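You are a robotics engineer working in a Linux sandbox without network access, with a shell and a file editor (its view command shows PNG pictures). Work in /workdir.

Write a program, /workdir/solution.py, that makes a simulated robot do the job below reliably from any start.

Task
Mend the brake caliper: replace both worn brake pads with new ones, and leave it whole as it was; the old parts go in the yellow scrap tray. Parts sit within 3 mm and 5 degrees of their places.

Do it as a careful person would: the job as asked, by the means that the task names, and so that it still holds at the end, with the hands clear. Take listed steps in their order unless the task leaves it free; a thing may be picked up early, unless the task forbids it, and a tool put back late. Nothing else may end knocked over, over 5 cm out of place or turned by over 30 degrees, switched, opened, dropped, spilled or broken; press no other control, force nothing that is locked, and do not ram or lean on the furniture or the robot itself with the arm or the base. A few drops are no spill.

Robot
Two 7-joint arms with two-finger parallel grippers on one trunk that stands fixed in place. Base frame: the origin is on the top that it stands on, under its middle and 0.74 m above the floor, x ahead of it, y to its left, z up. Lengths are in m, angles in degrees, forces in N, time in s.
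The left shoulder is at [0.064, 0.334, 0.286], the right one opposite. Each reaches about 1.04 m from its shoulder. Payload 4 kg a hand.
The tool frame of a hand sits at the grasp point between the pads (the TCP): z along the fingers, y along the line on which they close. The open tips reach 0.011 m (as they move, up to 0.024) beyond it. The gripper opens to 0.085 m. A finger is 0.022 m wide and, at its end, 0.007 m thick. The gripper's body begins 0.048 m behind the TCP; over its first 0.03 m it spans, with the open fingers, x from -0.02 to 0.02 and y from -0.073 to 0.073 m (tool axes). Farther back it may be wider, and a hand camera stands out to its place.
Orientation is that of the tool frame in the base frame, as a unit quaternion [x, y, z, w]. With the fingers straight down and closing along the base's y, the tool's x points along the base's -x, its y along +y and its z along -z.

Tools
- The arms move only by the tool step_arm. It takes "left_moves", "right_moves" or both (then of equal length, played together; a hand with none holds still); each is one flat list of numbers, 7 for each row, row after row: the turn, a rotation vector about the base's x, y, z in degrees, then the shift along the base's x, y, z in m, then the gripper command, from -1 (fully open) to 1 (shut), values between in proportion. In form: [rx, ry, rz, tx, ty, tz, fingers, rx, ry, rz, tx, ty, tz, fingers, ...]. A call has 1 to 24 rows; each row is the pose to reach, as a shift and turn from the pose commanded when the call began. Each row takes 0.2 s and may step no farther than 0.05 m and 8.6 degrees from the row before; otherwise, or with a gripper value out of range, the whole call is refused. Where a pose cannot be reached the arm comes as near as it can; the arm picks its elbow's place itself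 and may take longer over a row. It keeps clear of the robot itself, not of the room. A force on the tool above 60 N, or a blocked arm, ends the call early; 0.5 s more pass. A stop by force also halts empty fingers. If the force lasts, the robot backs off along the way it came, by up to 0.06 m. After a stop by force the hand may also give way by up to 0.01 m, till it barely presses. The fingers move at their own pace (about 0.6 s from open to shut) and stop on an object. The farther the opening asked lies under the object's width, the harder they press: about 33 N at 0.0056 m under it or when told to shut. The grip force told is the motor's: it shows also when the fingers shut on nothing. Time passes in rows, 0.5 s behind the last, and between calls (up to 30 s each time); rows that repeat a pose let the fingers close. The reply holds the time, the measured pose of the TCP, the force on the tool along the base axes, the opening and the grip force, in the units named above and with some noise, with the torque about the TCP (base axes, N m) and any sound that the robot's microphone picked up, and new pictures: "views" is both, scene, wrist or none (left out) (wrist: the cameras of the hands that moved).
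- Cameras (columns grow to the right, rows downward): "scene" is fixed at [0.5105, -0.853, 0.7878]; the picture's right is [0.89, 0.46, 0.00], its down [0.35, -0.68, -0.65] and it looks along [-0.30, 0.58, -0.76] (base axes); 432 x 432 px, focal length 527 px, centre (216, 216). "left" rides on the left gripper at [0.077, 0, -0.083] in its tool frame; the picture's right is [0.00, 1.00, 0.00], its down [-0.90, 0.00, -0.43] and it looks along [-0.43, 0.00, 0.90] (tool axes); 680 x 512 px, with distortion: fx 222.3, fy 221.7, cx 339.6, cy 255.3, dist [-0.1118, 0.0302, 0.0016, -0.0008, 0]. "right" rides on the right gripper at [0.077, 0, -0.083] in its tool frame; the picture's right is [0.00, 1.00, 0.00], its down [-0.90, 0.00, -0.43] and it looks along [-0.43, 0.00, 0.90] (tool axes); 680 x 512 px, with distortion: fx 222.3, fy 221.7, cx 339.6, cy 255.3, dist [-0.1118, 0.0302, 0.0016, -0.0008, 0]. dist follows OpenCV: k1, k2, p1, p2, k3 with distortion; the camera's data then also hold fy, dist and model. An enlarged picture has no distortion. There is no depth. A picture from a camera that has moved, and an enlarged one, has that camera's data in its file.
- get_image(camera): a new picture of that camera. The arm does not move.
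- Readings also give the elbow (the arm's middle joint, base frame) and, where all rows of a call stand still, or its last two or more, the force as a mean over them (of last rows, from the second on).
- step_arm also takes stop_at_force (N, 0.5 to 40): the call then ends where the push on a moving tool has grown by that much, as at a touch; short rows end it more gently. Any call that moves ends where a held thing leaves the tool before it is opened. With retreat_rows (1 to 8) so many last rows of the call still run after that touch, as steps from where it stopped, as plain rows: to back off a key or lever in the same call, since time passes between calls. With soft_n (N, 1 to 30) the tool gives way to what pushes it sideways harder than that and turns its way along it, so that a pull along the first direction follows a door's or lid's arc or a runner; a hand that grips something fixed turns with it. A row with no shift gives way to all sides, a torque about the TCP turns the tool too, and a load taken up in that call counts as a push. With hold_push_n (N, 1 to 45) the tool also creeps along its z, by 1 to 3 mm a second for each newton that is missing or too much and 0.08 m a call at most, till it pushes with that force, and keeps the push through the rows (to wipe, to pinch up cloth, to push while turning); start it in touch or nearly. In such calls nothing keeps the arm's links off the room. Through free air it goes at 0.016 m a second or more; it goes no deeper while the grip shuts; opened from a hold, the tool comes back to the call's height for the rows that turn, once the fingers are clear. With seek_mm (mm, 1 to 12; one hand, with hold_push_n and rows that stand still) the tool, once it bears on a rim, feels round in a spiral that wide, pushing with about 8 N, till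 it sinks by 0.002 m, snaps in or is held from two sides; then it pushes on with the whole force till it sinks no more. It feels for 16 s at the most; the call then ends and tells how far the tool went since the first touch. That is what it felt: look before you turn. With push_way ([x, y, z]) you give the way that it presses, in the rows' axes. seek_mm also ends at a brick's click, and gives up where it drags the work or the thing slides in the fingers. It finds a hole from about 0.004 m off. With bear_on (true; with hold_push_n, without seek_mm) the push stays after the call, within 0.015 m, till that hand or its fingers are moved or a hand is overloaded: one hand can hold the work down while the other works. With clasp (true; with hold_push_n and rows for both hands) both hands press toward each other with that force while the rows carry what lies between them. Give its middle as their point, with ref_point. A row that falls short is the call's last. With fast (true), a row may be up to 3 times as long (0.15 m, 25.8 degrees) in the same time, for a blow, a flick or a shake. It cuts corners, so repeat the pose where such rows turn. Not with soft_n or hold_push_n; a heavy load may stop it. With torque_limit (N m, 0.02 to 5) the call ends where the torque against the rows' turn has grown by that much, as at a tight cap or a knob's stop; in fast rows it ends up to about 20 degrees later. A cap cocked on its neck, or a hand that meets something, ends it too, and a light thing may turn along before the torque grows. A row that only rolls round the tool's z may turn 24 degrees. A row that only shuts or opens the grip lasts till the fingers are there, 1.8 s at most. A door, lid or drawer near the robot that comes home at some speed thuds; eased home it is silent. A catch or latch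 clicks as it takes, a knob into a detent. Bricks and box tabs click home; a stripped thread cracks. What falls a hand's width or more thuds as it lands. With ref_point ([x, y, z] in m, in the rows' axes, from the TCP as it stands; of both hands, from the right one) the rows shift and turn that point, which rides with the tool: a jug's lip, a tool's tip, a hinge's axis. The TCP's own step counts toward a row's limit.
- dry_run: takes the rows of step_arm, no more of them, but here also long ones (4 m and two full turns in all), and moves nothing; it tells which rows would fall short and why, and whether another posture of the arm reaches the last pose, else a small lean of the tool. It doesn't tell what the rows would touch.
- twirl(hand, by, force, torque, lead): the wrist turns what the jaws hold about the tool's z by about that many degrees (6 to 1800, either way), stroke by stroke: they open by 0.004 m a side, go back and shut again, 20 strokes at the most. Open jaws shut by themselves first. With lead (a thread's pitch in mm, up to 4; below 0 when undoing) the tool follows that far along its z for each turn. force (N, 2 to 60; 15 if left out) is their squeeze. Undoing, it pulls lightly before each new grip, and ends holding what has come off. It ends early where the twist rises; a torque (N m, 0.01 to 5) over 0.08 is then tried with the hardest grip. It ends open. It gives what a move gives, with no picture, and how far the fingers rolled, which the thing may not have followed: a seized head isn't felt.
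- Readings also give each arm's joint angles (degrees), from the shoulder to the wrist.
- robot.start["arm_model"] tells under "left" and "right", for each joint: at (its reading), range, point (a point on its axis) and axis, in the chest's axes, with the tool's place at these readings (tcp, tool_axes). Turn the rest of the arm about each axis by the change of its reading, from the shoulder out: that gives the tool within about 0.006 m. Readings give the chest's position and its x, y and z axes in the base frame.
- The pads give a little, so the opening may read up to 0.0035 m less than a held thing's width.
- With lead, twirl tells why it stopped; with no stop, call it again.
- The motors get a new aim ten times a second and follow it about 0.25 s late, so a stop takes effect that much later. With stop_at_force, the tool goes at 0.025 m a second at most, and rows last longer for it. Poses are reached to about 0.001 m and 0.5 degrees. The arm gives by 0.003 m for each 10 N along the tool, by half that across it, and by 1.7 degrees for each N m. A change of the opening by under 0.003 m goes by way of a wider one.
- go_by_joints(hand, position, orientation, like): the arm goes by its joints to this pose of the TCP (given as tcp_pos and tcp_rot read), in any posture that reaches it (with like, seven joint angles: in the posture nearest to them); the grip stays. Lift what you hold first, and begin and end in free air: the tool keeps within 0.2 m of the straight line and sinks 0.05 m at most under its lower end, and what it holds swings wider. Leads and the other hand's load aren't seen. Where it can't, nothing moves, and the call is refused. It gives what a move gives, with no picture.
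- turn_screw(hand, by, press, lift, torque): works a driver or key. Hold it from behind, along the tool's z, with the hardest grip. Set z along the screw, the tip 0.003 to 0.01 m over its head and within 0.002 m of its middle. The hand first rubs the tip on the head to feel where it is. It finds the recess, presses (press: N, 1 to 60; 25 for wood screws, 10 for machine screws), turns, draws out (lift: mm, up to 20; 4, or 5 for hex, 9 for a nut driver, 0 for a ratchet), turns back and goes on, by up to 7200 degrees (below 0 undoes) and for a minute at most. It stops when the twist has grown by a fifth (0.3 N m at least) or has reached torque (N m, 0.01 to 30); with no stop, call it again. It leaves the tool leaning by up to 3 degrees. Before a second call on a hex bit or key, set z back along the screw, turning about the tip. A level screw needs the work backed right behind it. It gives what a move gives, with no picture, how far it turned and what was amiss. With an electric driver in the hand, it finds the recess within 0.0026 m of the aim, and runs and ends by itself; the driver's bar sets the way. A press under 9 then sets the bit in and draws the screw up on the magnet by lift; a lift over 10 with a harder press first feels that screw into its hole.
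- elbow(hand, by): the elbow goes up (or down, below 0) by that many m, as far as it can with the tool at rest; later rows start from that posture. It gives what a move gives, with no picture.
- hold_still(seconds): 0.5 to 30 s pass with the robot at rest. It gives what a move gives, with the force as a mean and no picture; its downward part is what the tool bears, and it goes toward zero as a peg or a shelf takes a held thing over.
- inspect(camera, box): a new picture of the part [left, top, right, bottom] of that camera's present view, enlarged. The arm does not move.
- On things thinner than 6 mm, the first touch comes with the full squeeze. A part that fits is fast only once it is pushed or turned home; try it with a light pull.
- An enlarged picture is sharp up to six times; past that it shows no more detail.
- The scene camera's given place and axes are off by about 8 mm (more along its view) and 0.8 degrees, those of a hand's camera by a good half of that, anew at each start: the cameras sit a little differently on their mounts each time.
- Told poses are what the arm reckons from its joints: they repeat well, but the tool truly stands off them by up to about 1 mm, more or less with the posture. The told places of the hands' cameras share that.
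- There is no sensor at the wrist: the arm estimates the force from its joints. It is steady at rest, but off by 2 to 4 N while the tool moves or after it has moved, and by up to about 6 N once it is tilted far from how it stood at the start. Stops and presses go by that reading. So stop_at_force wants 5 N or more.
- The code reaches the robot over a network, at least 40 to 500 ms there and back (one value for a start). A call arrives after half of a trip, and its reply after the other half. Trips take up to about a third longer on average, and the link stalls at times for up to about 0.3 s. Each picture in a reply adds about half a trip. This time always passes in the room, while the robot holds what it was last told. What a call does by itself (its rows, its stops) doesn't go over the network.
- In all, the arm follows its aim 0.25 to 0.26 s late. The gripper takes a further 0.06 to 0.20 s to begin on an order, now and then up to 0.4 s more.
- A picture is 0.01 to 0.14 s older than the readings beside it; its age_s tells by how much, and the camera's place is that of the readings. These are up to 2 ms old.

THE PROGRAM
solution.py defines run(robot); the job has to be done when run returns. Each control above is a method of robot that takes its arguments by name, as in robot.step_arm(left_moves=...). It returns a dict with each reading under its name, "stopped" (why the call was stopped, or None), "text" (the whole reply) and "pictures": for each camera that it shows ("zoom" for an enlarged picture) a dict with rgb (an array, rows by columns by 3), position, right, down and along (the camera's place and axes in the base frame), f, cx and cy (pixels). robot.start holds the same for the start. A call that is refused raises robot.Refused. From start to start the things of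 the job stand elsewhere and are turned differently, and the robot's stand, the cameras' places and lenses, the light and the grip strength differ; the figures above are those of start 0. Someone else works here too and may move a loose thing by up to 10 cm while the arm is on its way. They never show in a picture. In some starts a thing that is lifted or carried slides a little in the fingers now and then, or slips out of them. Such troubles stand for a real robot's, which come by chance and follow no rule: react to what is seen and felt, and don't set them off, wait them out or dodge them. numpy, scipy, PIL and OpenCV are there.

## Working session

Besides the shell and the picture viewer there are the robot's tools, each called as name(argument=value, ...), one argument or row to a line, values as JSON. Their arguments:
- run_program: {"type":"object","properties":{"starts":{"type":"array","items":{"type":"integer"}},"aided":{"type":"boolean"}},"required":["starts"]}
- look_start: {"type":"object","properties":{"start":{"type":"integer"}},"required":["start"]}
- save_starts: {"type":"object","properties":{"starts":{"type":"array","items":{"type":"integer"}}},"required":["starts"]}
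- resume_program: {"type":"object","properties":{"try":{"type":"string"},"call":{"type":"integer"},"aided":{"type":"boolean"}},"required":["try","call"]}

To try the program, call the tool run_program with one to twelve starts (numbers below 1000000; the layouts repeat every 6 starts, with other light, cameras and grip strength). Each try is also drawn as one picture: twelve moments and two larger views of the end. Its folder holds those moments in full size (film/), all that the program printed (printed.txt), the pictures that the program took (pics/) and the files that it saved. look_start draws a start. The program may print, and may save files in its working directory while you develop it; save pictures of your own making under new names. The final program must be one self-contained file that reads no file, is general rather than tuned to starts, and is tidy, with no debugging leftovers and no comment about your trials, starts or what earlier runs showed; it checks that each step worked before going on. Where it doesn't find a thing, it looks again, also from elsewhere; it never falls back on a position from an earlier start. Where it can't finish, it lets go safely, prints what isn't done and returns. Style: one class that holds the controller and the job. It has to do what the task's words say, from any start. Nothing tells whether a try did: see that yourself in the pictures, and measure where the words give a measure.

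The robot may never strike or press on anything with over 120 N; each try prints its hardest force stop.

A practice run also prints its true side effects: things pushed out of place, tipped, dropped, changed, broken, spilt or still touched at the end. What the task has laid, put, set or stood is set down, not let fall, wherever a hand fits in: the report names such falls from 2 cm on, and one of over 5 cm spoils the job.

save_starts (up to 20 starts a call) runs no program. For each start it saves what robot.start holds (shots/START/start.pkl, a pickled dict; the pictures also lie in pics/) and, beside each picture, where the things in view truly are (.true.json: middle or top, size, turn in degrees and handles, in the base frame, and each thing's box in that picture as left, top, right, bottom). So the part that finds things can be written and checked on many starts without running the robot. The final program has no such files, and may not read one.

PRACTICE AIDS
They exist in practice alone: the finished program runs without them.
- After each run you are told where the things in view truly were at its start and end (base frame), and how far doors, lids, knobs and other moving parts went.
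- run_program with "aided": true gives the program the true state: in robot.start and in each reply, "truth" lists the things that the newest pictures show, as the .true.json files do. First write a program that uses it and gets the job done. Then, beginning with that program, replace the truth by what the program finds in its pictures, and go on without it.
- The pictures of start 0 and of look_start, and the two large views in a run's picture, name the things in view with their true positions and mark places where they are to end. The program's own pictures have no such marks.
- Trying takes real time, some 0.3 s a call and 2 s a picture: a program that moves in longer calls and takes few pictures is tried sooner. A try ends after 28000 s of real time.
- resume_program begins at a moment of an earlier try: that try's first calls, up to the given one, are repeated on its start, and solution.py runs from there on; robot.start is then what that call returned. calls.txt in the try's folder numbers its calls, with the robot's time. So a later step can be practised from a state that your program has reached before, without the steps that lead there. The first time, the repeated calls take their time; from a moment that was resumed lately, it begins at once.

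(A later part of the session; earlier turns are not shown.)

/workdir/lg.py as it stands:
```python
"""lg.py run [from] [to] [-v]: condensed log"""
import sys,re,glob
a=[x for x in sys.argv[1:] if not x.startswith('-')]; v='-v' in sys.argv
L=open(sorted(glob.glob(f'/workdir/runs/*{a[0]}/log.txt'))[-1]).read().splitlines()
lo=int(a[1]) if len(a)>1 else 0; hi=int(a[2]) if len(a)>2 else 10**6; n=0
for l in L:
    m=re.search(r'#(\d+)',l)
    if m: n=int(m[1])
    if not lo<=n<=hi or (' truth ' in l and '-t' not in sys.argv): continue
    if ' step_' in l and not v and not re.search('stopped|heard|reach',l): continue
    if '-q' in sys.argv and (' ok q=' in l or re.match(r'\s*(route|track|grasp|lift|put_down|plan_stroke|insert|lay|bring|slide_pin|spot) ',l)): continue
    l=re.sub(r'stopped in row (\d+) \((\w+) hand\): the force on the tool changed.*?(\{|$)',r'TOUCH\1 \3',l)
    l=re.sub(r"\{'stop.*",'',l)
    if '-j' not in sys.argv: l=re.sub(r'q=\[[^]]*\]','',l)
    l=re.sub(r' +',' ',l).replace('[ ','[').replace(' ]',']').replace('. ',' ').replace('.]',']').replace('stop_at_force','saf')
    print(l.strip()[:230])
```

```bash
cd /workdir
f() { python3 lg.py "$@" -v 2>/dev/null | sed 's/cm=[^ ]* //' | cut -c1-165; }; f 020_start19 176 200; echo; f 020_start25 55 70; echo; f 020_start22 214 226
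```

```text
#176 refine caliper ok q=0.89 q0=0.89 d=[0 -0.2 0.1 -0.1 0.1 -0.2] place=[200 263.4 0.6 0.1 0 -98.3]
#176 refine pin FAIL q=0.59 q0=0.00 d=[-0.6 16 1.5 -2.8 -0 -0.9] place=[-20.7 -69.8 94.1 4.7 -0 0.4]
#177 step_6 l t=330.1 p=[142.7 293 108.1] F=[0.8 -1.3 2.7] gap=20.3 saf=10
#178 step_1 l t=331.2 p=[142.6 293 108.1] F=[0.5 -1.0 2.5] gap=11.3
#179 step_2 l t=332.2 p=[143.8 292.7 111.3] F=[-0.2 0.2 1.1] gap=11.3 saf=15
#180 step_6 l t=334.1 p=[151.6 292.2 111.1] F=[-1.8 -1.3 2.4] gap=11.3 saf=8
#181 step_1 l t=335.2 p=[151.6 292.3 111.1] F=[-1.6 -0.4 1.9] gap=20.3
#182 step_5 l t=336.9 p=[176.4 288.4 135.6] F=[-0.2 -0.4 1.9] gap=20.3
#183 refine caliper ok q=0.90 q0=0.90 d=[-0 0.1 -0.1 -0 -0 0.1] place=[200.1 263.4 0.4 0.1 0 -98.2]
#183 refine pin ok q=0.74 q0=0.39 d=[-0.1 -4.4 -2.8 3.7 -0.1 -0.6] place=[-21.4 -66.2 95 3.8 0 -0.6]
!! InterruptedError a pin does not slide as far as it should
slide_pin pin
plan_stroke pin
-> left [4 3 15] z [-22 -50 -84] cost=1.7 0.021712863828218174 cpu 3
grasp left pin
#184 step_2 l t=343.2 p=[176.1 288 175.6] F=[0.3 -0.5 2.1] gap=20.3
#185 step_22 l t=348.3 p=[154.7 281 180.8] F=[0.0 0.2 2.1] gap=20.3
#186 step_2 l t=349.3 p=[152.8 278.4 181.2] F=[0.2 -0.2 2.2] gap=20.3
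#187 step_9 l t=351.8 p=[152.5 279.6 141.5] F=[0.5 -0.3 3.7] gap=20.3 saf=15
#188 step_1 l t=352.7 p=[152.6 279.7 141.6] F=[0.5 -0.5 3.3] gap=20.3
#189 refine caliper ok q=0.94 q0=0.94 d=[-0.3 0.8 0.1 -0 -0.1 -0.1] place=[201 263.7 0.6 -0 -0 -98.3]
#189 refine pin ok q=0.74 q0=0.67 d=[-0.2 6.3 0.6 -0.9 -0 0] place=[-21.9 -66.2 95 3.9 0 -0.9]
#190 step_6 l t=356.8 p=[148.1 285 127.7] F=[0.5 0.1 3.0] gap=20.3 saf=10
#191 refine caliper ok q=0.99 q0=0.99 d=[-0.6 0.8 -0.9 0 0 0.8] place=[201.9 264.1 -0.3 0 -0 -97.5]
#191 refine pin ok q=0.74 q0=0.68 d=[-0.6 6.3 0.7 -1 -0 -0.6] place=[-22.8 -66.2 95 3.9 0.1 -2]
#192 step_6 l t=361.0 p=[140 290.9 109.8] F=[-0.3 -0.7 3.1] gap=20.3 saf=10
#193 step_1 l t=362.1 p=[140.2 290.9 109.9] F=[-0.4 -0.4 3.0] gap=11.7
#194 step_2 l t=363.1 p=[142.2 288.9 112.2] F=[0.2 0.4 3.5] gap=11.7 saf=15
#195 step_9 l t=365.6 p=[154.7 287.7 112.4] F=[-1.5 1.3 2.9] gap=11.7 saf=8
#196 step_1 l t=366.7 p=[154.7 287.7 112.3] F=[-1.3 1.1 2.8] gap=19.9
#197 step_5 l t=368.4 p=[171.1 277.6 141.8] F=[-0.2 0.9 1.6] gap=19.9
#198 refine caliper ok q=0.82 q0=0.82 d=[0.3 -0.3 2.1 -0.1 0 -0.5] place=[201.6 263.9 1.7 -0 0.1 -98]
#198 refine pin ok q=0.64 q0=0.62 d=[0.9 4.6 -0.1 1.1 -0 0.8] place=[-20.6 -52.6 97.1 1.7 -0 0.9]
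slide_pin pin
plan_stroke pin
-> left [5 -13 18] z [-23 -42 -88] cost=2.7 0.0 cpu 2
grasp left pin
#199 step_2 l t=374.0 p=[171.2 278.1 181.4] F=[0.0 -1.0 1.4] gap=19.9
#200 step_1 l t=374.8 p=[152 277.8 187.1] F=[0.5 -0.5 2.8] gap=19.9

#55 step_1 l t=104.5 p=[137.7 293.5 113.6] F=[-0.7 1.7 0.7] gap=20.8
#56 step_5 l t=106.4 p=[155.2 290.9 144.2] F=[-0.1 1.6 -0.6] gap=20.8
#57 refine caliper ok q=0.78 q0=0.78 d=[0.1 0.1 0.2 -0.1 0 0.1] place=[200.1 263.6 0.4 0.1 0.2 -98.3]
#57 refine pin ok q=0.74 q0=0.74 d=[0.3 0.3 -0.8 2 -0 0.6] place=[-20.8 -54.1 96.9 2 -0 0.6]
slide_pin pin
plan_stroke pin
-> left [0 6 16] z [-0 -50 -87] cost=1.1 0.0395 cpu 1
grasp left pin
#58 step_2 l t=111.4 p=[171.1 288.9 184.2] F=[-0.7 0.1 0.3] gap=20.8
#59 step_9 l t=114.1 p=[171.5 288.6 143.2] F=[-0.1 1.5 -0.2] gap=20.8 saf=15
#60 step_1 l t=115.1 p=[171.7 288.6 143.4] F=[-0.3 1.3 0.1] gap=20.8
#61 refine caliper ok q=0.76 q0=0.76 d=[-0.2 -0.4 -0.1 -0 0 0.1] place=[199.8 263.9 0.3 0 0.2 -98.2]
#61 refine pin ok q=0.75 q0=0.75 d=[0.1 0.2 0 -0 0 -0.1] place=[-20.7 -54.1 96.9 2 -0 0.5]
#62 step_5 l t=119.8 p=[164.2 289.7 131.1] F=[-0.1 1.3 1.9] gap=20.8 saf=10
#63 refine caliper ok q=0.80 q0=0.80 d=[0.2 0.2 -0.1 0.1 0 -0.2] place=[200 263.7 0.2 0.1 0.2 -98.4]
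#63 refine pin ok q=0.77 q0=0.77 d=[-0.1 0.1 -0 0 -0 -0.2] place=[-20.8 -54.1 96.9 2 -0 0.2]
#64 step_6 l t=124.7 p=[154.7 291.3 113] F=[0.6 0.3 1.0] gap=20.8 saf=10
#65 step_1 l t=125.9 p=[155.1 291 113] F=[0.6 1.4 1.1] gap=11.2
#66 step_1 l t=127.0 p=[155.6 291 113.7] F=[0.7 1.1 -0.1] gap=11.2 saf=15
#67 step_11 l t=130.0 p=[140.4 293.3 114.1] F=[-0.1 1.8 0.1] gap=11.2 saf=8
#68 step_1 l t=131.4 p=[140.6 293.3 114] F=[-0.6 1.7 0.0] gap=20.4
#69 step_5 l t=133.3 p=[158 290.8 144.5] F=[0.0 1.3 0.6] gap=20.4
#70 refine caliper ok q=0.75 q0=0.75 d=[-0.2 0.2 0.3 -0 -0 0.2] place=[200.2 263.8 0.5 0.1 0.2 -98.2]
#70 refine pin ok q=0.85 q0=0.75 d=[-0.7 -7.4 -7 7.2 0.2 -0.6] place=[-21.7 -76.9 91.2 7.1 0 -0.8]
!! InterruptedError a pin does not slide as far as it should
slide_pin pin
plan_stroke pin
!! RuntimeError no hand has room to slide a pin

#214 refine cover ok q=0.98 q0=0.98 d=[-1.8 -0.8 0.5 0 0.3 0.1] place=[1.9 0.1 27.9 -174 0.2 45.4]
route cover
-> right w=36 cost=0.4 held to caliper [0 0 106] up [0 0 100] z [-6 -49 -87] cpu 0
put_down right cover
#215 step_2 r t=397.4 p=[80.5 -188.6 135.6] F=[0.7 -0.2 -0.9] gap=35.8
#216 step_5 r t=399.8 p=[208.1 -297.5 202.2] F=[0.0 0.4 1.4] gap=35.8
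#217 refine cover ok q=0.96 q0=0.96 d=[0.1 0.3 0.5 0.4 0.6 -0.5] place=[1.8 -0.2 27.4 -173.6 -0.5 44.4]
#217 refine caliper ok q=0.93 q0=0.93 d=[-1.4 -0.9 -0.9 0 0.1 0.1] place=[207.2 -311.9 -0.2 0 0.1 83.2]
insert right cover
#218 step_16 r t=405.2 p=[208.2 -300.7 138.2] F=[-0.2 1.0 1.0] gap=35.8 saf=15
#219 refine cover ok q=0.99 q0=0.99 d=[0.2 -0.3 -0.3 -0.3 -0.9 0.5] place=[2.1 0.1 27.6 -173.7 0.2 45.8]
#219 refine caliper ok q=0.96 q0=0.96 d=[0.1 -0.1 0.1 0 -0.1 0] place=[207.3 -311.8 -0.1 0.1 0.1 83.2]
#220 step_4 r t=407.6 p=[208.3 -300.3 139.3] F=[1.0 0.6 0.3] gap=35.8 saf=15
#221 refine cover ok q=1.00 q0=1.00 d=[0 -0.1 -0 -0.2 0 0] place=[2.1 0.1 27.6 -173.9 0.1 45.9]
#221 refine caliper ok q=0.98 q0=0.98 d=[0 0 0.3 -0 -0 -0] place=[207.3 -311.8 0.2 0.1 0.1 83.2]
#222 step_6 r t=410.3 p=[209.2 -300.2 134.4] F=[-0.2 -0.2 1.4] gap=35.8 saf=7
#223 step_6 r t=412.1 p=[208.6 -300.5 131.5] F=[0.3 -0.6 2.3] gap=35.8 saf=15 TOUCH6
#224 step_1 r t=413.3 p=[209.3 -299.5 131.5] F=[0.0 -0.2 1.0] gap=44.8
#225 step_5 r t=414.9 p=[211.2 -282.1 161.7] F=[0.4 -0.1 0.1] gap=44.8
#226 refine caliper ok q=0.96 q0=0.96 d=[0.2 0.1 0.2 0 -0 0] place=[207.3 -311.6 0.4 0.1 0.1 83.2]
#226 refine cover ok q=1.00 q0=1.00 d=[-0.5 -0.3 -0.2 -0.1 -0.1 -0.2] place=[-0.5 -0.3 105.8 -0.1 -0.1 -0.2]
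=== STEP 7 after call 226: check the scrap tray
locate scrap tray
```

```bash
cd /workdir && ls src && wc -l src/* && cat src/00_head.py src/30_kinds.py
```

```text
00_head.py
10_models.py
15_arms.py
20_vision.py
30_kinds.py
40_job.py
   86 src/00_head.py
  142 src/10_models.py
   97 src/15_arms.py
  359 src/20_vision.py
   95 src/30_kinds.py
  730 src/40_job.py
 1509 total
"""Replace both brake pads of the caliper.

The cover is set aside, both pins are drawn back until they rest in the front wall alone, the worn
pads are laid in the scrap tray, the new ones are set in with their linings facing each other, and
pins and cover are pushed home. Every thing is found by fitting a solid model of it to the hand
cameras' pictures, and every move is planned against a model of the arms and the bench.

Lengths are in metres and angles in degrees unless a name or a note says otherwise. A pose is a
4 x 4 matrix in the base frame.
"""
from contextlib import contextmanager
from functools import lru_cache
from itertools import chain, islice, product
from types import SimpleNamespace as Record

import cv2
import numpy as np
from scipy import ndimage
from scipy.optimize import least_squares
from scipy.spatial import ConvexHull
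from scipy.spatial.transform import Rotation

MM = 0.001
HANDS = ("left", "right")
UP = np.array([0.0, 0.0, 1.0])


# ---------------------------------------------------------------------------------------- poses

def shift(x=0.0, y=0.0, z=0.0):
    pose = np.eye(4)
    pose[:3, 3] = x, y, z
    return pose


def turn(axis, degrees):
    i, j = {"x": (1, 2), "y": (2, 0), "z": (0, 1)}[axis]
    cos, sin = np.cos(np.radians(degrees)), np.sin(np.radians(degrees))
    pose = np.eye(4)
    pose[i, i], pose[i, j], pose[j, i], pose[j, j] = cos, -sin, sin, cos
    return pose


def twist(values):
    """The pose for a shift and a rotation vector, six numbers in all."""
    pose = shift(*values[:3])
    pose[:3, :3] = cv2.Rodrigues(np.radians(values[3:6]))[0]
    return pose


def invert(pose):
    inverse = np.eye(4)
    inverse[:3, :3] = pose[:3, :3].T
    inverse[:3, 3] = -pose[:3, :3].T @ pose[:3, 3]
    return inverse


def apply(pose, points):
    return np.asarray(points, float) @ pose[:3, :3].T + pose[:3, 3]


def difference(start, end):
    """Shift and rotation vector, both in base axes, that lead from one pose to another."""
    rotation = Rotation.from_matrix(end[:3, :3] @ start[:3, :3].T)
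    return end[:3, 3] - start[:3, 3], rotation.as_rotvec(degrees=True)


def distance(start, end):
    """How far two poses are apart: a length and an angle."""
    return tuple(float(np.linalg.norm(part)) for part in difference(start, end))


def displaced(pose, offset, rotation=(0.0, 0.0, 0.0)):
    """The pose, shifted and turned about its own origin in base axes."""
    result = twist([0, 0, 0, *rotation]) @ pose
    result[:3, 3] = pose[:3, 3] + offset
    return result


def raised(pose, height):
    return shift(z=height) @ pose


def between(start, end, share):
    offset, rotation = difference(start, end)
    return displaced(start, share * offset, share * rotation)
# ------------------------------------------------------------------------------- kinds of things

LEVEL = np.eye(4)
ALONG_X, ALONG_Y, ALONG_Z = turn("z", 90), LEVEL, turn("x", 90)
FLAT = [turn("x", 90), turn("x", -90)]
ON_END = [turn("y", 90), turn("y", -90)]
LEANING = [turn("x", side * tilt) @ turn("y", spin)
           for tilt, step in ((68, 90), (45, 45), (20, 45)) for side in (1, -1) for spin in range(0, 360, step)]


def grips(point_mm, closing, width_mm, contacts, cost=0.0, step=5):
    """Grips on a point of a thing from all round the line on which the fingers close.

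    A contact tells where the point lies on the fingers' faces, in mm aside from their middle and
    back from their tips, and what that adds to the cost.
    """
    width = width_mm * MM
    frames = [shift(*np.multiply(point_mm, MM)) @ closing @ turn("y", lean) @ turn("z", side)
              for lean, side in product(range(0, 360, step), (0, 180))]
    return [Record(pose=frame @ shift(aside * MM, 0, depth * MM - finger_reach(width)), cost=cost + extra,
                   width=width, opening=min(width + 0.009, FULL_GAP))
            for frame, (aside, depth, extra) in product(frames, contacts)]


def pad_grips(lining):
    """Grips across the plate's edges, and pinches on its faces for a pad that stands awkwardly."""
    on_edge = [(0, 8, 0), (0, 6, 0.3), (0, 4, 0.8), (0, 1.2, 2),
               (7, 4, 1.5), (-7, 4, 1.5), (10.3, 0.8, 3), (-10.3, 0.8, 3)]
    found = [*grips((0, 0, 55), ALONG_X, 22, on_edge), *grips((0, 0, 32), ALONG_X, 65, on_edge, 1),
             *grips((0, 0, 30), ALONG_Z, 60, on_edge[1:4], 2, 15)]
    for point, width in (((0, 0, 53), 4), ((25, 0, 39), 4), ((-25, 0, 39), 4), ((0, -lining / 2, 8), 4 + lining)):
        found += grips(point, ALONG_Y, width, [(0, 4, 0)], 3, 30)
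    for grip in found:  # a pad that the hand's camera sees edge on is hard to measure
        grip.cost += 20 * max(0.04 - abs((grip.pose @ CAMERA_MOUNT)[1, 3]), 0)
    return found


def cover_grips():
    contacts = [(0, 7, 0), (0, 3, 0.4), (0, -1, 1), (7, 3, 1.2), (-7, 3, 1.2)]
    return [*grips((0, 0, 10), ALONG_Y, 36, contacts), *grips((0, 0, 10), ALONG_X, 79, contacts, 1),
            *(grip for x in (22, -22) for grip in grips((x, 0, 10), ALONG_Y, 36, contacts[:3], 1.5, 15))]


def pin_grips():
    """Grips from above on the head; the less of its length lies between the fingers, the more they cost."""
    found, axis = [], np.outer(np.arange(-16.5, 0), (0, MM, 0))
    for roll, y in product((0, 15, -15, 30, -30), range(-24, 4, 3)):
        for grip in grips((0, y, 0), turn("y", roll) @ ALONG_X, 11.4, [(0, 6.5, 0), (0, 4.5, 0.6)], abs(roll) / 15):
            x, _, z = apply(invert(grip.pose), axis).T
            length_mm = np.sum((np.abs(x) < 0.011) & (z < finger_reach(grip.width) - 0.004))
            grip.cost += 0.12 * (17 - length_mm)
            if length_mm >= 7 and grip.pose[2, 2] < -0.3:
                found.append(grip)
    return found


def kind(name, solids, colour, rests=([LEVEL],), holds=()):
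    """Rests are the attitudes in which such a thing can lie on a level, in groups with the handiest first."""
    corners = corners_of(solids) / MM
    balls = balls_in(zip(corners.min(axis=0), corners.max(axis=0)), 5, 0) if holds else None
    return Record(name=name, solids=solids, colour=colour, rests=rests, grips=holds, balls=balls)


CALIPER = kind("caliper", caliper_model(), "red")
BOARD = kind("pad board", board_model(), "wood")
TRAY = kind("scrap tray", tray_model(), "yellow")
COVER = kind("cover", cover_model(), "dark", [[LEVEL], FLAT + ON_END, [turn("x", 180)]], cover_grips())
PIN = kind("pin", pin_model(), "gold", holds=pin_grips())
WORN_PAD = kind("worn pad", pad_model("brown", 1), "brown", [FLAT], pad_grips(1))
NEW_PAD = kind("new pad", pad_model("teal", 5), "teal", [FLAT[:1], FLAT[1:]], pad_grips(5))

COVER_SEATS = [shift(z=0.106) @ turn("z", yaw) for yaw in (0, 180)]
PIN_SEATS = [shift(x, -0.030, 0.098) for x in (-0.021, 0.021)]
PAD_SEATS = [turn("z", yaw) @ shift(0, 0.00925, 0.060) for yaw in (0, 180)]
HOLDER_SEATS = [shift(y=y) @ turn("z", yaw) @ shift(0, 0.0024, 0.009) for yaw in (0, 180) for y in (-0.0523, 0.0377)]
PIN_TRAVEL = 0.0395  # frees both pads and leaves the pin resting in the front wall


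def drawn_out(seat, length):
    """The place of a pin that is drawn out of its seat. Once it is clear of the pads it sags in the wall."""
    sag = np.interp(length, (0.012, 0.038, 0.046), (0, 4.2, 7))
    return seat @ shift(y=0.008) @ turn("x", sag) @ shift(y=-0.008 - length)


def seating(seat, short):
    """A way to leave a part in its seat: where it is let go, perhaps a little short, and where it comes to rest."""
    return Record(place=raised(seat, short), rest=seat, cost=500 * short)


def layings(its_kind, rests, spot, level, cost=0.0):
    """Ways to leave a part on a spot. A pad may touch down with one edge and sink flat from there."""
    leans = (0,) if its_kind is COVER else (0, 30, -30, 45, -45)
    return [Record(place=resting(its_kind.solids, attitude @ turn("x", lean), *spot, level),
                   rest=resting(its_kind.solids, attitude, *spot, level), cost=cost + (lean / 30) ** 4)
            for attitude, lean in product(all_round(rests, 30), leans)]
```

```bash
cd /workdir && sed -n 1,420p src/40_job.py
```

```text
# -------------------------------------------------------------------------------------- the job

LOOKOUTS = {side: shift(0.36, y, 0.47) @ turn("x", 180) for side, y in zip(HANDS, (0.25, -0.25))}
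STAND_OFF = shift(z=-0.035)
LIFT = 0.07
LONGEST_ROW = 0.05, 8.6
ATTEMPTS = 30
GOOD_FIT, SURE_FIT = 0.5, 0.65
NUDGES = np.array(sorted(product((0, -0.6, 0.6), repeat=2), key=np.linalg.norm)) * MM
CELL, CELLS = 0.01, 280
HAND_OUTLINE = np.array([(0.085, 0, -0.09, 1), (-0.06, 0, -0.09, 1), (0, 0.06, -0.07, 1), (0, -0.06, -0.07, 1),
                         (0.05, 0, -0.15, 1), (0, 0, -0.2, 1), (0, 0, -0.26, 1), (0, 0, -0.33, 1)])


def cell_of(points):
    """Indices into the maps of the bench."""
    return tuple(np.clip(np.rint(points[..., axis] / CELL).astype(int) + CELLS // 2, 0, CELLS - 1) for axis in (0, 1))


def cheapest_first(costs):
    """The indices of a table's finite costs, in rising order."""
    return zip(*np.unravel_index(np.argsort(costs, axis=None)[:np.isfinite(costs).sum()], costs.shape))


def is_near(pose, other, length, angle):
    return all(np.less(distance(pose, other), (length, angle)))


def pose_of(item):
    """A thing's or a hand's pose. Each has its place on a base: another thing, a hand, or None for the bench."""
    return LEVEL if item is None else pose_of(item.base) @ item.place


def centre_of(thing):
    return apply(pose_of(thing), middle_of(thing.kind.solids))


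def rebase(thing, base, pose, seat=None, grip=None):
    thing.base, thing.place, thing.seat, thing.grip = base, invert(pose_of(base)) @ pose, seat, grip


def standing_out(pin):
    return max(pin.seat[1, 3] - pin.place[1, 3], 0.0)


class CaliperJob:
    """The controller and the job.

    An attempt that goes wrong raises InterruptedError and is made anew. A step that cannot be done
    at all raises RuntimeError.
    """

    def __init__(self, robot):
        self.robot = robot
        self.hands = [Record(side=side, base=None, opening=FULL_GAP, mount=CAMERA_MOUNT, gains=np.ones(3),
                             lens=robot.start["pictures"][side]) for side in HANDS]
        self.note(robot.start)
        self.active = self.hands[0]
        self.bench = np.zeros((CELLS, CELLS), bool)
        self.unseen_below = np.full((CELLS, CELLS), 0.3)
        self.setbacks = []
        self.things = []
        self.caliper, self.board, self.tray = self.add(CALIPER), self.add(BOARD), self.add(TRAY)
        self.cover = self.add(COVER, self.caliper, COVER_SEATS[0])
        self.pins = [self.add(PIN, self.caliper, seat) for seat in PIN_SEATS]
        self.worn_pads = [self.add(WORN_PAD, self.caliper, seat) for seat in PAD_SEATS]
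        self.new_pads = [self.add(NEW_PAD, self.board, seat) for seat in HOLDER_SEATS[:2]]

    def add(self, its_kind, base=None, seat=None):
        self.things.append(Record(kind=its_kind, base=base, place=seat, seat=seat, grip=None, in_doubt=not base))
        return self.things[-1]

    # ------------------------------------------------------------------------------------ steps

    def steps(self):
        return [("find the caliper, the new pads and the scrap tray", self.survey),
                ("take the cover off", self.remove_cover),
                ("draw the pins", lambda: self.slide_pins(PIN_TRAVEL)),
                ("lay the worn pads in the scrap tray", self.scrap_pads),
                ("set the new pads in", self.fit_pads),
                ("push the pins home", lambda: self.slide_pins(0.0)),
                ("put the cover back on", self.fit_cover),
                ("check the scrap tray", self.check_scrap)]

    def run(self):
        steps = self.steps()
        try:
            while steps:
                steps[0][1]()
                steps.pop(0)
        except (RuntimeError, self.robot.Refused) as problem:
            print(f"Stopped, as {problem}. Not done: {'; '.join(label for label, _ in steps)}.")
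        try:
            self.persist(self.things, lambda thing: not thing.grip, lambda thing: self.bring(thing, self.stopovers(thing)))
            self.park(self.active)
        except (RuntimeError, self.robot.Refused) as problem:
            print(f"The hands are not clear, as {problem}.")

    def persist(self, things, is_done, attempt):
        """Make attempts until each of the things has been seen to be done with."""
        self.setbacks, trouble = [], "the attempts lead nowhere"
        for _ in range(ATTEMPTS):
            try:
                for thing in self.things:
                    if thing.in_doubt:
                        self.locate(thing)
                waiting = [thing for thing in things if thing.grip or not is_done(thing)]
                if not waiting:
                    return
                attempt(min(waiting, key=lambda thing: (not thing.grip, thing.seat is not None)))
            except InterruptedError as setback:
                trouble = setback
        raise RuntimeError(trouble)

    def survey(self):
        for hand in sorted(self.hands, key=lambda each: abs(each.place[1, 3])):
            self.park(hand)
        for hand in self.hands:
            self.calibrate(hand)
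        for thing in (self.caliper, self.board, self.tray):
            self.locate(thing)
        self.park(self.active)
        self.map_bench()

    def remove_cover(self):
        self.persist([self.cover], lambda cover: pose_of(cover)[2, 2] > 0.99 and pose_of(cover)[2, 3] < 0.004,
                     lambda cover: self.bring(cover, self.stopovers(cover)))

    def slide_pins(self, drawn):
        self.persist(self.pins, lambda pin: abs(standing_out(pin) - drawn) < 0.0015,
                     lambda pin: self.slide_pin(pin, drawn))

    def scrap_pads(self):
        self.persist(self.worn_pads, self.is_in_tray, lambda pad: self.bring(pad, [self.tray_site(), *self.stopovers(pad)]))

    def fit_pads(self):
        self.persist(self.new_pads, self.is_fitted, lambda pad: self.bring(pad, self.seat_sites(pad) + self.stopovers(pad)))

    def fit_cover(self):
        self.persist([self.cover], self.is_fitted,
                     lambda cover: self.bring(cover, self.seat_sites(cover) + self.stopovers(cover)))

    def check_scrap(self):
        for thing in (self.tray, *self.worn_pads):
            thing.in_doubt = True
        self.scrap_pads()

    def is_fitted(self, thing):
        return thing.base is self.caliper and is_near(thing.place, thing.seat, 0.0025, 4)

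    def is_in_tray(self, thing):
        corners = apply(invert(pose_of(self.tray)) @ pose_of(thing), corners_of(thing.kind.solids))
        return (np.abs(corners[:, :2]) < (0.087, 0.102)).all() and corners[:, 2].min() < 0.02

    # --------------------------------------------------------------------------------- handling

    @contextmanager
    def trying(self, pose):
        """Should what follows go wrong, this pose of the tool is less welcome from then on."""
        self.setbacks.append(pose)
        yield
        self.setbacks.pop()

    def slide_pin(self, pin, drawn):
        """Slide a pin along its bore toward where its head stands off the wall by the length given."""
        hand, grip, stop = self.plan_stroke(pin, drawn)
        x, z = NUDGES[len(self.setbacks) % len(NUDGES)]
        with self.trying(pose_of(pin) @ grip.pose):
            self.grasp(hand, pin, grip)
            held = invert(pose_of(pin)) @ hand.place
            on_axis = pose_of(self.caliper) @ pin.seat @ shift(x, 0, z)
            self.push(hand, on_axis @ shift(y=-standing_out(pin)) @ held, 15, 0.002)
            self.push(hand, on_axis @ shift(y=-stop if stop else 0.005) @ held, 8, 0.0015)
            pin.place, pin.in_doubt = invert(pose_of(self.caliper)) @ hand.place @ invert(held), True
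            self.let_go(hand, grip)
            self.track(hand, pin)
            if abs(standing_out(pin) - stop) > 0.0015:
                raise InterruptedError("a pin does not slide as far as it should")

    def bring(self, thing, sites):
        """Take a thing to the first of the sites, or to a later one where the grip has to change on the way."""
        if not thing.grip:
            leg = self.route(thing, pose_of(thing), sites)
            if not leg:
                thing.in_doubt = True
                self.setbacks.append(self.active.place)
                raise InterruptedError(f"no hand can get at the {thing.kind.name}")
            with self.trying(pose_of(thing) @ leg.grip.pose):
                self.grasp(leg.hand, thing, leg.grip)
                self.lift(leg.hand, thing, leg.grip)
        leg = self.route(thing, None, sites) or next((leg for site in sites for leg in self.legs(thing, None, site)), None)
        if not leg:
            raise RuntimeError(f"there is nowhere to put the {thing.kind.name} down")
        with self.trying(self.tool_for(thing, leg.site, leg.option.place)):
            self.put_down(leg.hand, thing, leg.site, leg.option)

    def grasp(self, hand, thing, grip):
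        """Close the fingers on a thing, measuring it twice on the way there."""
        self.activate(hand)
        hand.opening = grip.opening
        if not self.travel(hand, pose_of(thing) @ grip.pose @ STAND_OFF):
            raise InterruptedError(f"the arm does not get to the {thing.kind.name}")
        self.set_fingers(hand, grip.opening)
        self.track(hand, thing)
        self.push(hand, pose_of(thing) @ grip.pose @ shift(z=-0.02), 10, 0.005, rest=2)
        self.track(hand, thing)
        goal = pose_of(thing) @ grip.pose
        self.push(hand, goal, 10, 0.004)
        if is_near(hand.place, goal, 0.003, 2):
            if thing.seat is None and gauge(self.obstacles(hand, thing))(hand_balls(grip.width, grip.width), [goal]) < 0.002:
                self.push(hand, raised(goal, -0.002), 6, 0.001)  # right down to what a thin part lies on
            self.set_fingers(hand, 0.0)
            if hand.gap > EMPTY_GAP and abs(hand.gap - grip.width) < 0.004:
                return
        self.let_go(hand, grip)
        thing.in_doubt = True
        raise InterruptedError(f"the fingers do not get hold of the {thing.kind.name}")

    def lift(self, hand, thing, grip):
        start, before = hand.place, (thing.base, pose_of(thing), thing.seat)
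        rebase(thing, hand, pose_of(thing), grip=grip)
        if not self.push(hand, raised(start, LIFT), 25, 0.005):
            self.push(hand, start, 10, 0.003)
            rebase(thing, *before)
            self.let_go(hand, grip)
            raise InterruptedError(f"the {thing.kind.name} is stuck")
        self.refine(self.close_up(hand, thing), thing)

    def put_down(self, hand, thing, site, option):
        self.activate(hand)
        goal = self.tool_for(thing, site, option.place)
        if not self.travel(hand, raised(goal, LIFT)):
            raise InterruptedError(f"the arm does not get the {thing.kind.name} to its place")
        view = self.close_up(hand, thing, site.base)
        self.refine(view, thing)
        if site.base:
            self.confirm(view, site.base)
        if not (self.insert if site.depth else self.lay)(hand, thing, site, option):
            self.push(hand, raised(goal, LIFT), 25, 0.005)
            raise InterruptedError(f"the {thing.kind.name} does not go into its place")
        grip, thing.in_doubt = thing.grip, True
        rebase(thing, site.base, pose_of(site.base) @ option.rest, seat=option.rest if site.depth else None)
        self.let_go(hand, grip)
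        if site.depth:
            self.track(hand, thing)

    @staticmethod
    def tool_for(thing, site, place):
        """The pose of the hand that holds a thing at a place on a site."""
        return pose_of(site.base) @ place @ invert(thing.place)

    def lay(self, hand, thing, site, option):
        """Lower a thing until it touches down. Tells whether that is about where it should."""
        goal = self.tool_for(thing, site, option.place)
        if self.push(hand, raised(goal, 0.008), 10, 0.005):
            self.push(hand, raised(goal, -0.004), 6, 0.002)
        return is_near(hand.place, goal, 0.015, 5)

    def insert(self, hand, thing, site, option):
        """Line a thing up over its seat and push it in. Tells whether it got there."""
        for nudge in NUDGES:
            over = raised(option.rest, site.depth) @ shift(*nudge)
            for _ in range(4):
                if not self.push(hand, self.tool_for(thing, site, over), 15, 0.005, rest=3):
                    return False
                view = self.close_up(hand, thing)
                self.refine(view, thing)
                self.confirm(view, site.base)
                if is_near(hand.place, self.tool_for(thing, site, over), 0.001, 1):
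                    break
            if self.push(hand, self.tool_for(thing, site, raised(over, -min(0.016, site.depth - 0.003))), 7, 0.001):
                goal = self.tool_for(thing, site, option.place)
                self.push(hand, raised(goal, -0.007 * is_near(option.place, option.rest, MM, 1)), site.force, 0.002)
                if hand.place[2, 3] < goal[2, 3] + 0.003:
                    return True
        return False

    def let_go(self, hand, grip):
        self.set_fingers(hand, grip.opening)
        self.move(hand, [hand.place @ STAND_OFF], 0.012, rest=2)

    # ------------------------------------------------------------------------------------ sites

    def seat_sites(self, thing):
        """The free seats that a part fits, with how deep it goes in and how hard it is pushed there."""
        def site(base, seats, shorts, depth, force):
            taken = [other.place for other in self.things if other.base is base and other is not thing]
            free = [seat for seat in seats if not any(is_near(seat, place, 0.01, 360) for place in taken)]
            return Record(base=base, options=[seating(*each) for each in product(free, shorts)], depth=depth, force=force)

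        if thing is self.cover:
            return [site(self.caliper, COVER_SEATS, [0], 0.008, 15)]
        return [site(self.caliper, PAD_SEATS, [0, 0.006, 0.012], 0.054, 8),
                site(self.board, HOLDER_SEATS, [0, 0.008], 0.028, 8)]

    def tray_site(self):
        options = [option for y in (-0.04, 0.04) for option in layings(WORN_PAD, FLAT, (0, y), 0.004)]
        return Record(base=self.tray, options=options, depth=0)

    def stopovers(self, thing):
        """Sites on the bare bench near a part, one for each way that it can lie there, the handiest first."""
        room = ndimage.distance_transform_edt(self.bench) * CELL
        spots = (2 * np.argwhere(room[::2, ::2] > 0.04) - CELLS // 2) * CELL
        costs = 8 * np.linalg.norm(spots - centre_of(thing)[:2], axis=1) - 50 * np.minimum(room[cell_of(spots)], 0.08)
        chosen = []
        for index in np.argsort(costs):
            if len(chosen) < 5 and all(np.linalg.norm(spots[index] - spots[other]) > 0.06 for other in chosen):
                chosen.append(index)
        return [Record(base=None, depth=0,
                       options=[option for i in chosen for option in layings(thing.kind, rests, spots[i], 0, costs[i])])
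                for rests in thing.kind.rests]

    # --------------------------------------------------------------------------------- planning

    def route(self, thing, start, sites):
        """The first leg of a way to the first site. Later sites are stopovers that lead on to earlier ones."""
        for rank, site in enumerate(sites):
            for leg in islice(self.legs(thing, start, site), 8):
                if rank == 0 or self.route(thing, pose_of(site.base) @ leg.option.rest, sites[:rank]):
                    return leg
        return None

    def legs(self, thing, start, site):
        """Ways to take a thing to a site, the best first: from a pose, or as it is held if that is None."""
        if start is None:
            hands, choices = [thing.base], [Record(**{**vars(thing.grip), "pose": invert(thing.place)})]
        else:
            hands, choices = self.hands, thing.kind.grips
        poses = np.array([choice.pose for choice in choices])
        goals = [pose_of(site.base) @ option.place for option in site.options]
        costs = np.full((len(hands), len(goals), len(choices)), np.inf)
        for hand, table in zip(hands, costs):
            taking = np.zeros(1) if start is None else self.effort(hand, start @ poses) + [each.cost for each in choices]
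            usable = np.isfinite(taking)
            for row, goal, option in zip(table, goals, site.options) if usable.any() else ():
                row[usable] = taking[usable] + self.effort(hand, goal @ poses[usable]) + option.cost
        at_goal = [gauge(self.obstacles(hand, thing)) for hand in hands]

        @lru_cache(None)
        def at_start(h):
            return gauge(self.obstacles(hands[h], thing) + [(part, start) for part in thing.kind.solids])

        @lru_cache(None)
        def can_take(h, c):
            return start is None or self.has_room(at_start(h), hands[h], choices[c], start, 0)

        @lru_cache(None)
        def is_free(g):
            rest = pose_of(site.base) @ site.options[g].rest
            return site.depth or at_goal[0](thing.kind.balls, [raised(goals[g], 0.004), raised(rest, 0.004)]).min() > 0

        taken, slack = set(), 0.003 if start is None else 0.0005
        for h, g, c in cheapest_first(costs):
            if (g not in taken and is_free(g) and can_take(h, c)
                    and self.has_room(at_goal[h], hands[h], choices[c], goals[g], slack)):
                taken.add(g)
                yield Record(hand=hands[h], grip=choices[c], site=site, option=site.options[g])

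    @staticmethod
    def has_room(clearance, hand, grip, pose, slack):
        """Whether a hand can come to a grip on a thing at a pose, and lift it from there."""
        tool = pose @ grip.pose
        balls = hand_balls(grip.opening, grip.width)
        if clearance(balls, [tool]) < -slack:
            return False
        way = [tool, tool @ between(LEVEL, STAND_OFF, 0.4), tool @ STAND_OFF, raised(tool, LIFT / 3), raised(tool, LIFT)]
        postures = posture_for(hand.side, np.array(way), posture_for(hand.side, tool))
        return joint_reserve(postures).min() > 0 and clearance(balls, way[1:]).min() > -slack

    def plan_stroke(self, pin, drawn):
        """The hand and grip that best slide a pin to its goal or part of the way, and how far out it then stands."""
        on_axis, now = pose_of(self.caliper) @ pin.seat, standing_out(pin)
        stops = np.linspace(drawn, now, 6)[:-1]
        ways = np.array([[pose_of(pin)] + [on_axis @ shift(y=-out) for out in np.linspace(now, stop, 3)] for stop in stops])
        tools = ways[:, :, None] @ np.array([grip.pose for grip in PIN.grips])
        costs = np.array([self.effort(hand, tools).max(axis=1) for hand in self.hands])
        costs += np.add.outer([0, 3, 3.5, 4.5, 6], [grip.cost for grip in PIN.grips])
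        gauges = [gauge(self.obstacles(hand, pin)) for hand in self.hands]
        for h, s, g in cheapest_first(costs):
            if all(self.has_room(gauges[h], self.hands[h], PIN.grips[g], pose, -0.001) for pose in ways[s]):
                return self.hands[h], PIN.grips[g], stops[s]
        raise RuntimeError("no hand has room to slide a pin")

    def effort(self, hand, poses):
        """What speaks against each of some poses of a hand; infinite where it cannot or should not take it."""
        reserve = joint_reserve(posture_for(hand.side, poses))
        tilt = np.degrees(np.arccos(np.clip(-poses[..., 2, 2], -1, 1)))
        reach = np.linalg.norm(poses[..., :2, 3] - SHOULDERS[hand.side][:2], axis=-1)
        setbacks = sum((np.abs(poses - pose) < (0.2, 0.2, 0.2, 0.012)).all(axis=(-2, -1)) for pose in self.setbacks)
        cost = (tilt / 40) ** 2 + 4 / (np.abs(reserve) + 2) + 5 * reach + 6 * self.share_unseen(poses) + setbacks
        return np.where((reserve > 0) & (tilt < 80) & (setbacks < 3), cost, np.inf)

    def share_unseen(self, poses):
        """How much of a hand, at each of some poses, is in room that has not been seen to be empty."""
        points = np.einsum("...ij,nj->...ni", poses, HAND_OUTLINE)
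        tops = self.unseen_below[cell_of(points)]
        return ((tops > 0) & (points[..., 2] < tops + 0.04)).mean(axis=-1)

    def plan_way(self, hand, goal):
        """Poses that lead to a goal or straight over it: up as far as needed, then across by the joints.

        To pass the other arm, the shoulder may turn ahead of the other joints or after them.
        """
        load = self.load_of(hand)
        gap = round(max(hand.gap, hand.opening), 3)
        balls = hand_balls(gap, gap)
        if load:
            carried = np.column_stack([apply(load.place, load.kind.balls[:, :3]), load.kind.balls[:, 3]])
            balls = np.concatenate([balls, carried])
        clearance = gauge(self.obstacles(hand, load))
        final, best, least = posture_for(hand.side, goal), None, np.inf
        tightest = min(clearance(balls, [hand.place])[0] - MM, 0)
        heights = (0, 0.04, 0.1, 0.2)
        for rise, drop, lead in sorted(product(heights, heights, (0, 0.3, -0.3)), key=lambda each: np.abs(each).sum()):
            ends = np.array([posture_for(hand.side, raised(hand.place, rise), hand.posture),
                             posture_for(hand.side, raised(goal, drop), final)])
            cost = rise + drop + abs(lead)
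            if cost < least and (joint_reserve(ends)[[rise > 0, drop > 0]] > 0).all():
                shares = np.linspace([0] * 6, 1, int(np.ptp(ends, axis=0).sum() / 8) + 3)
                shares += lead * np.sin(np.pi * shares) * (1, -1, -1, -1, -1, -1)
```

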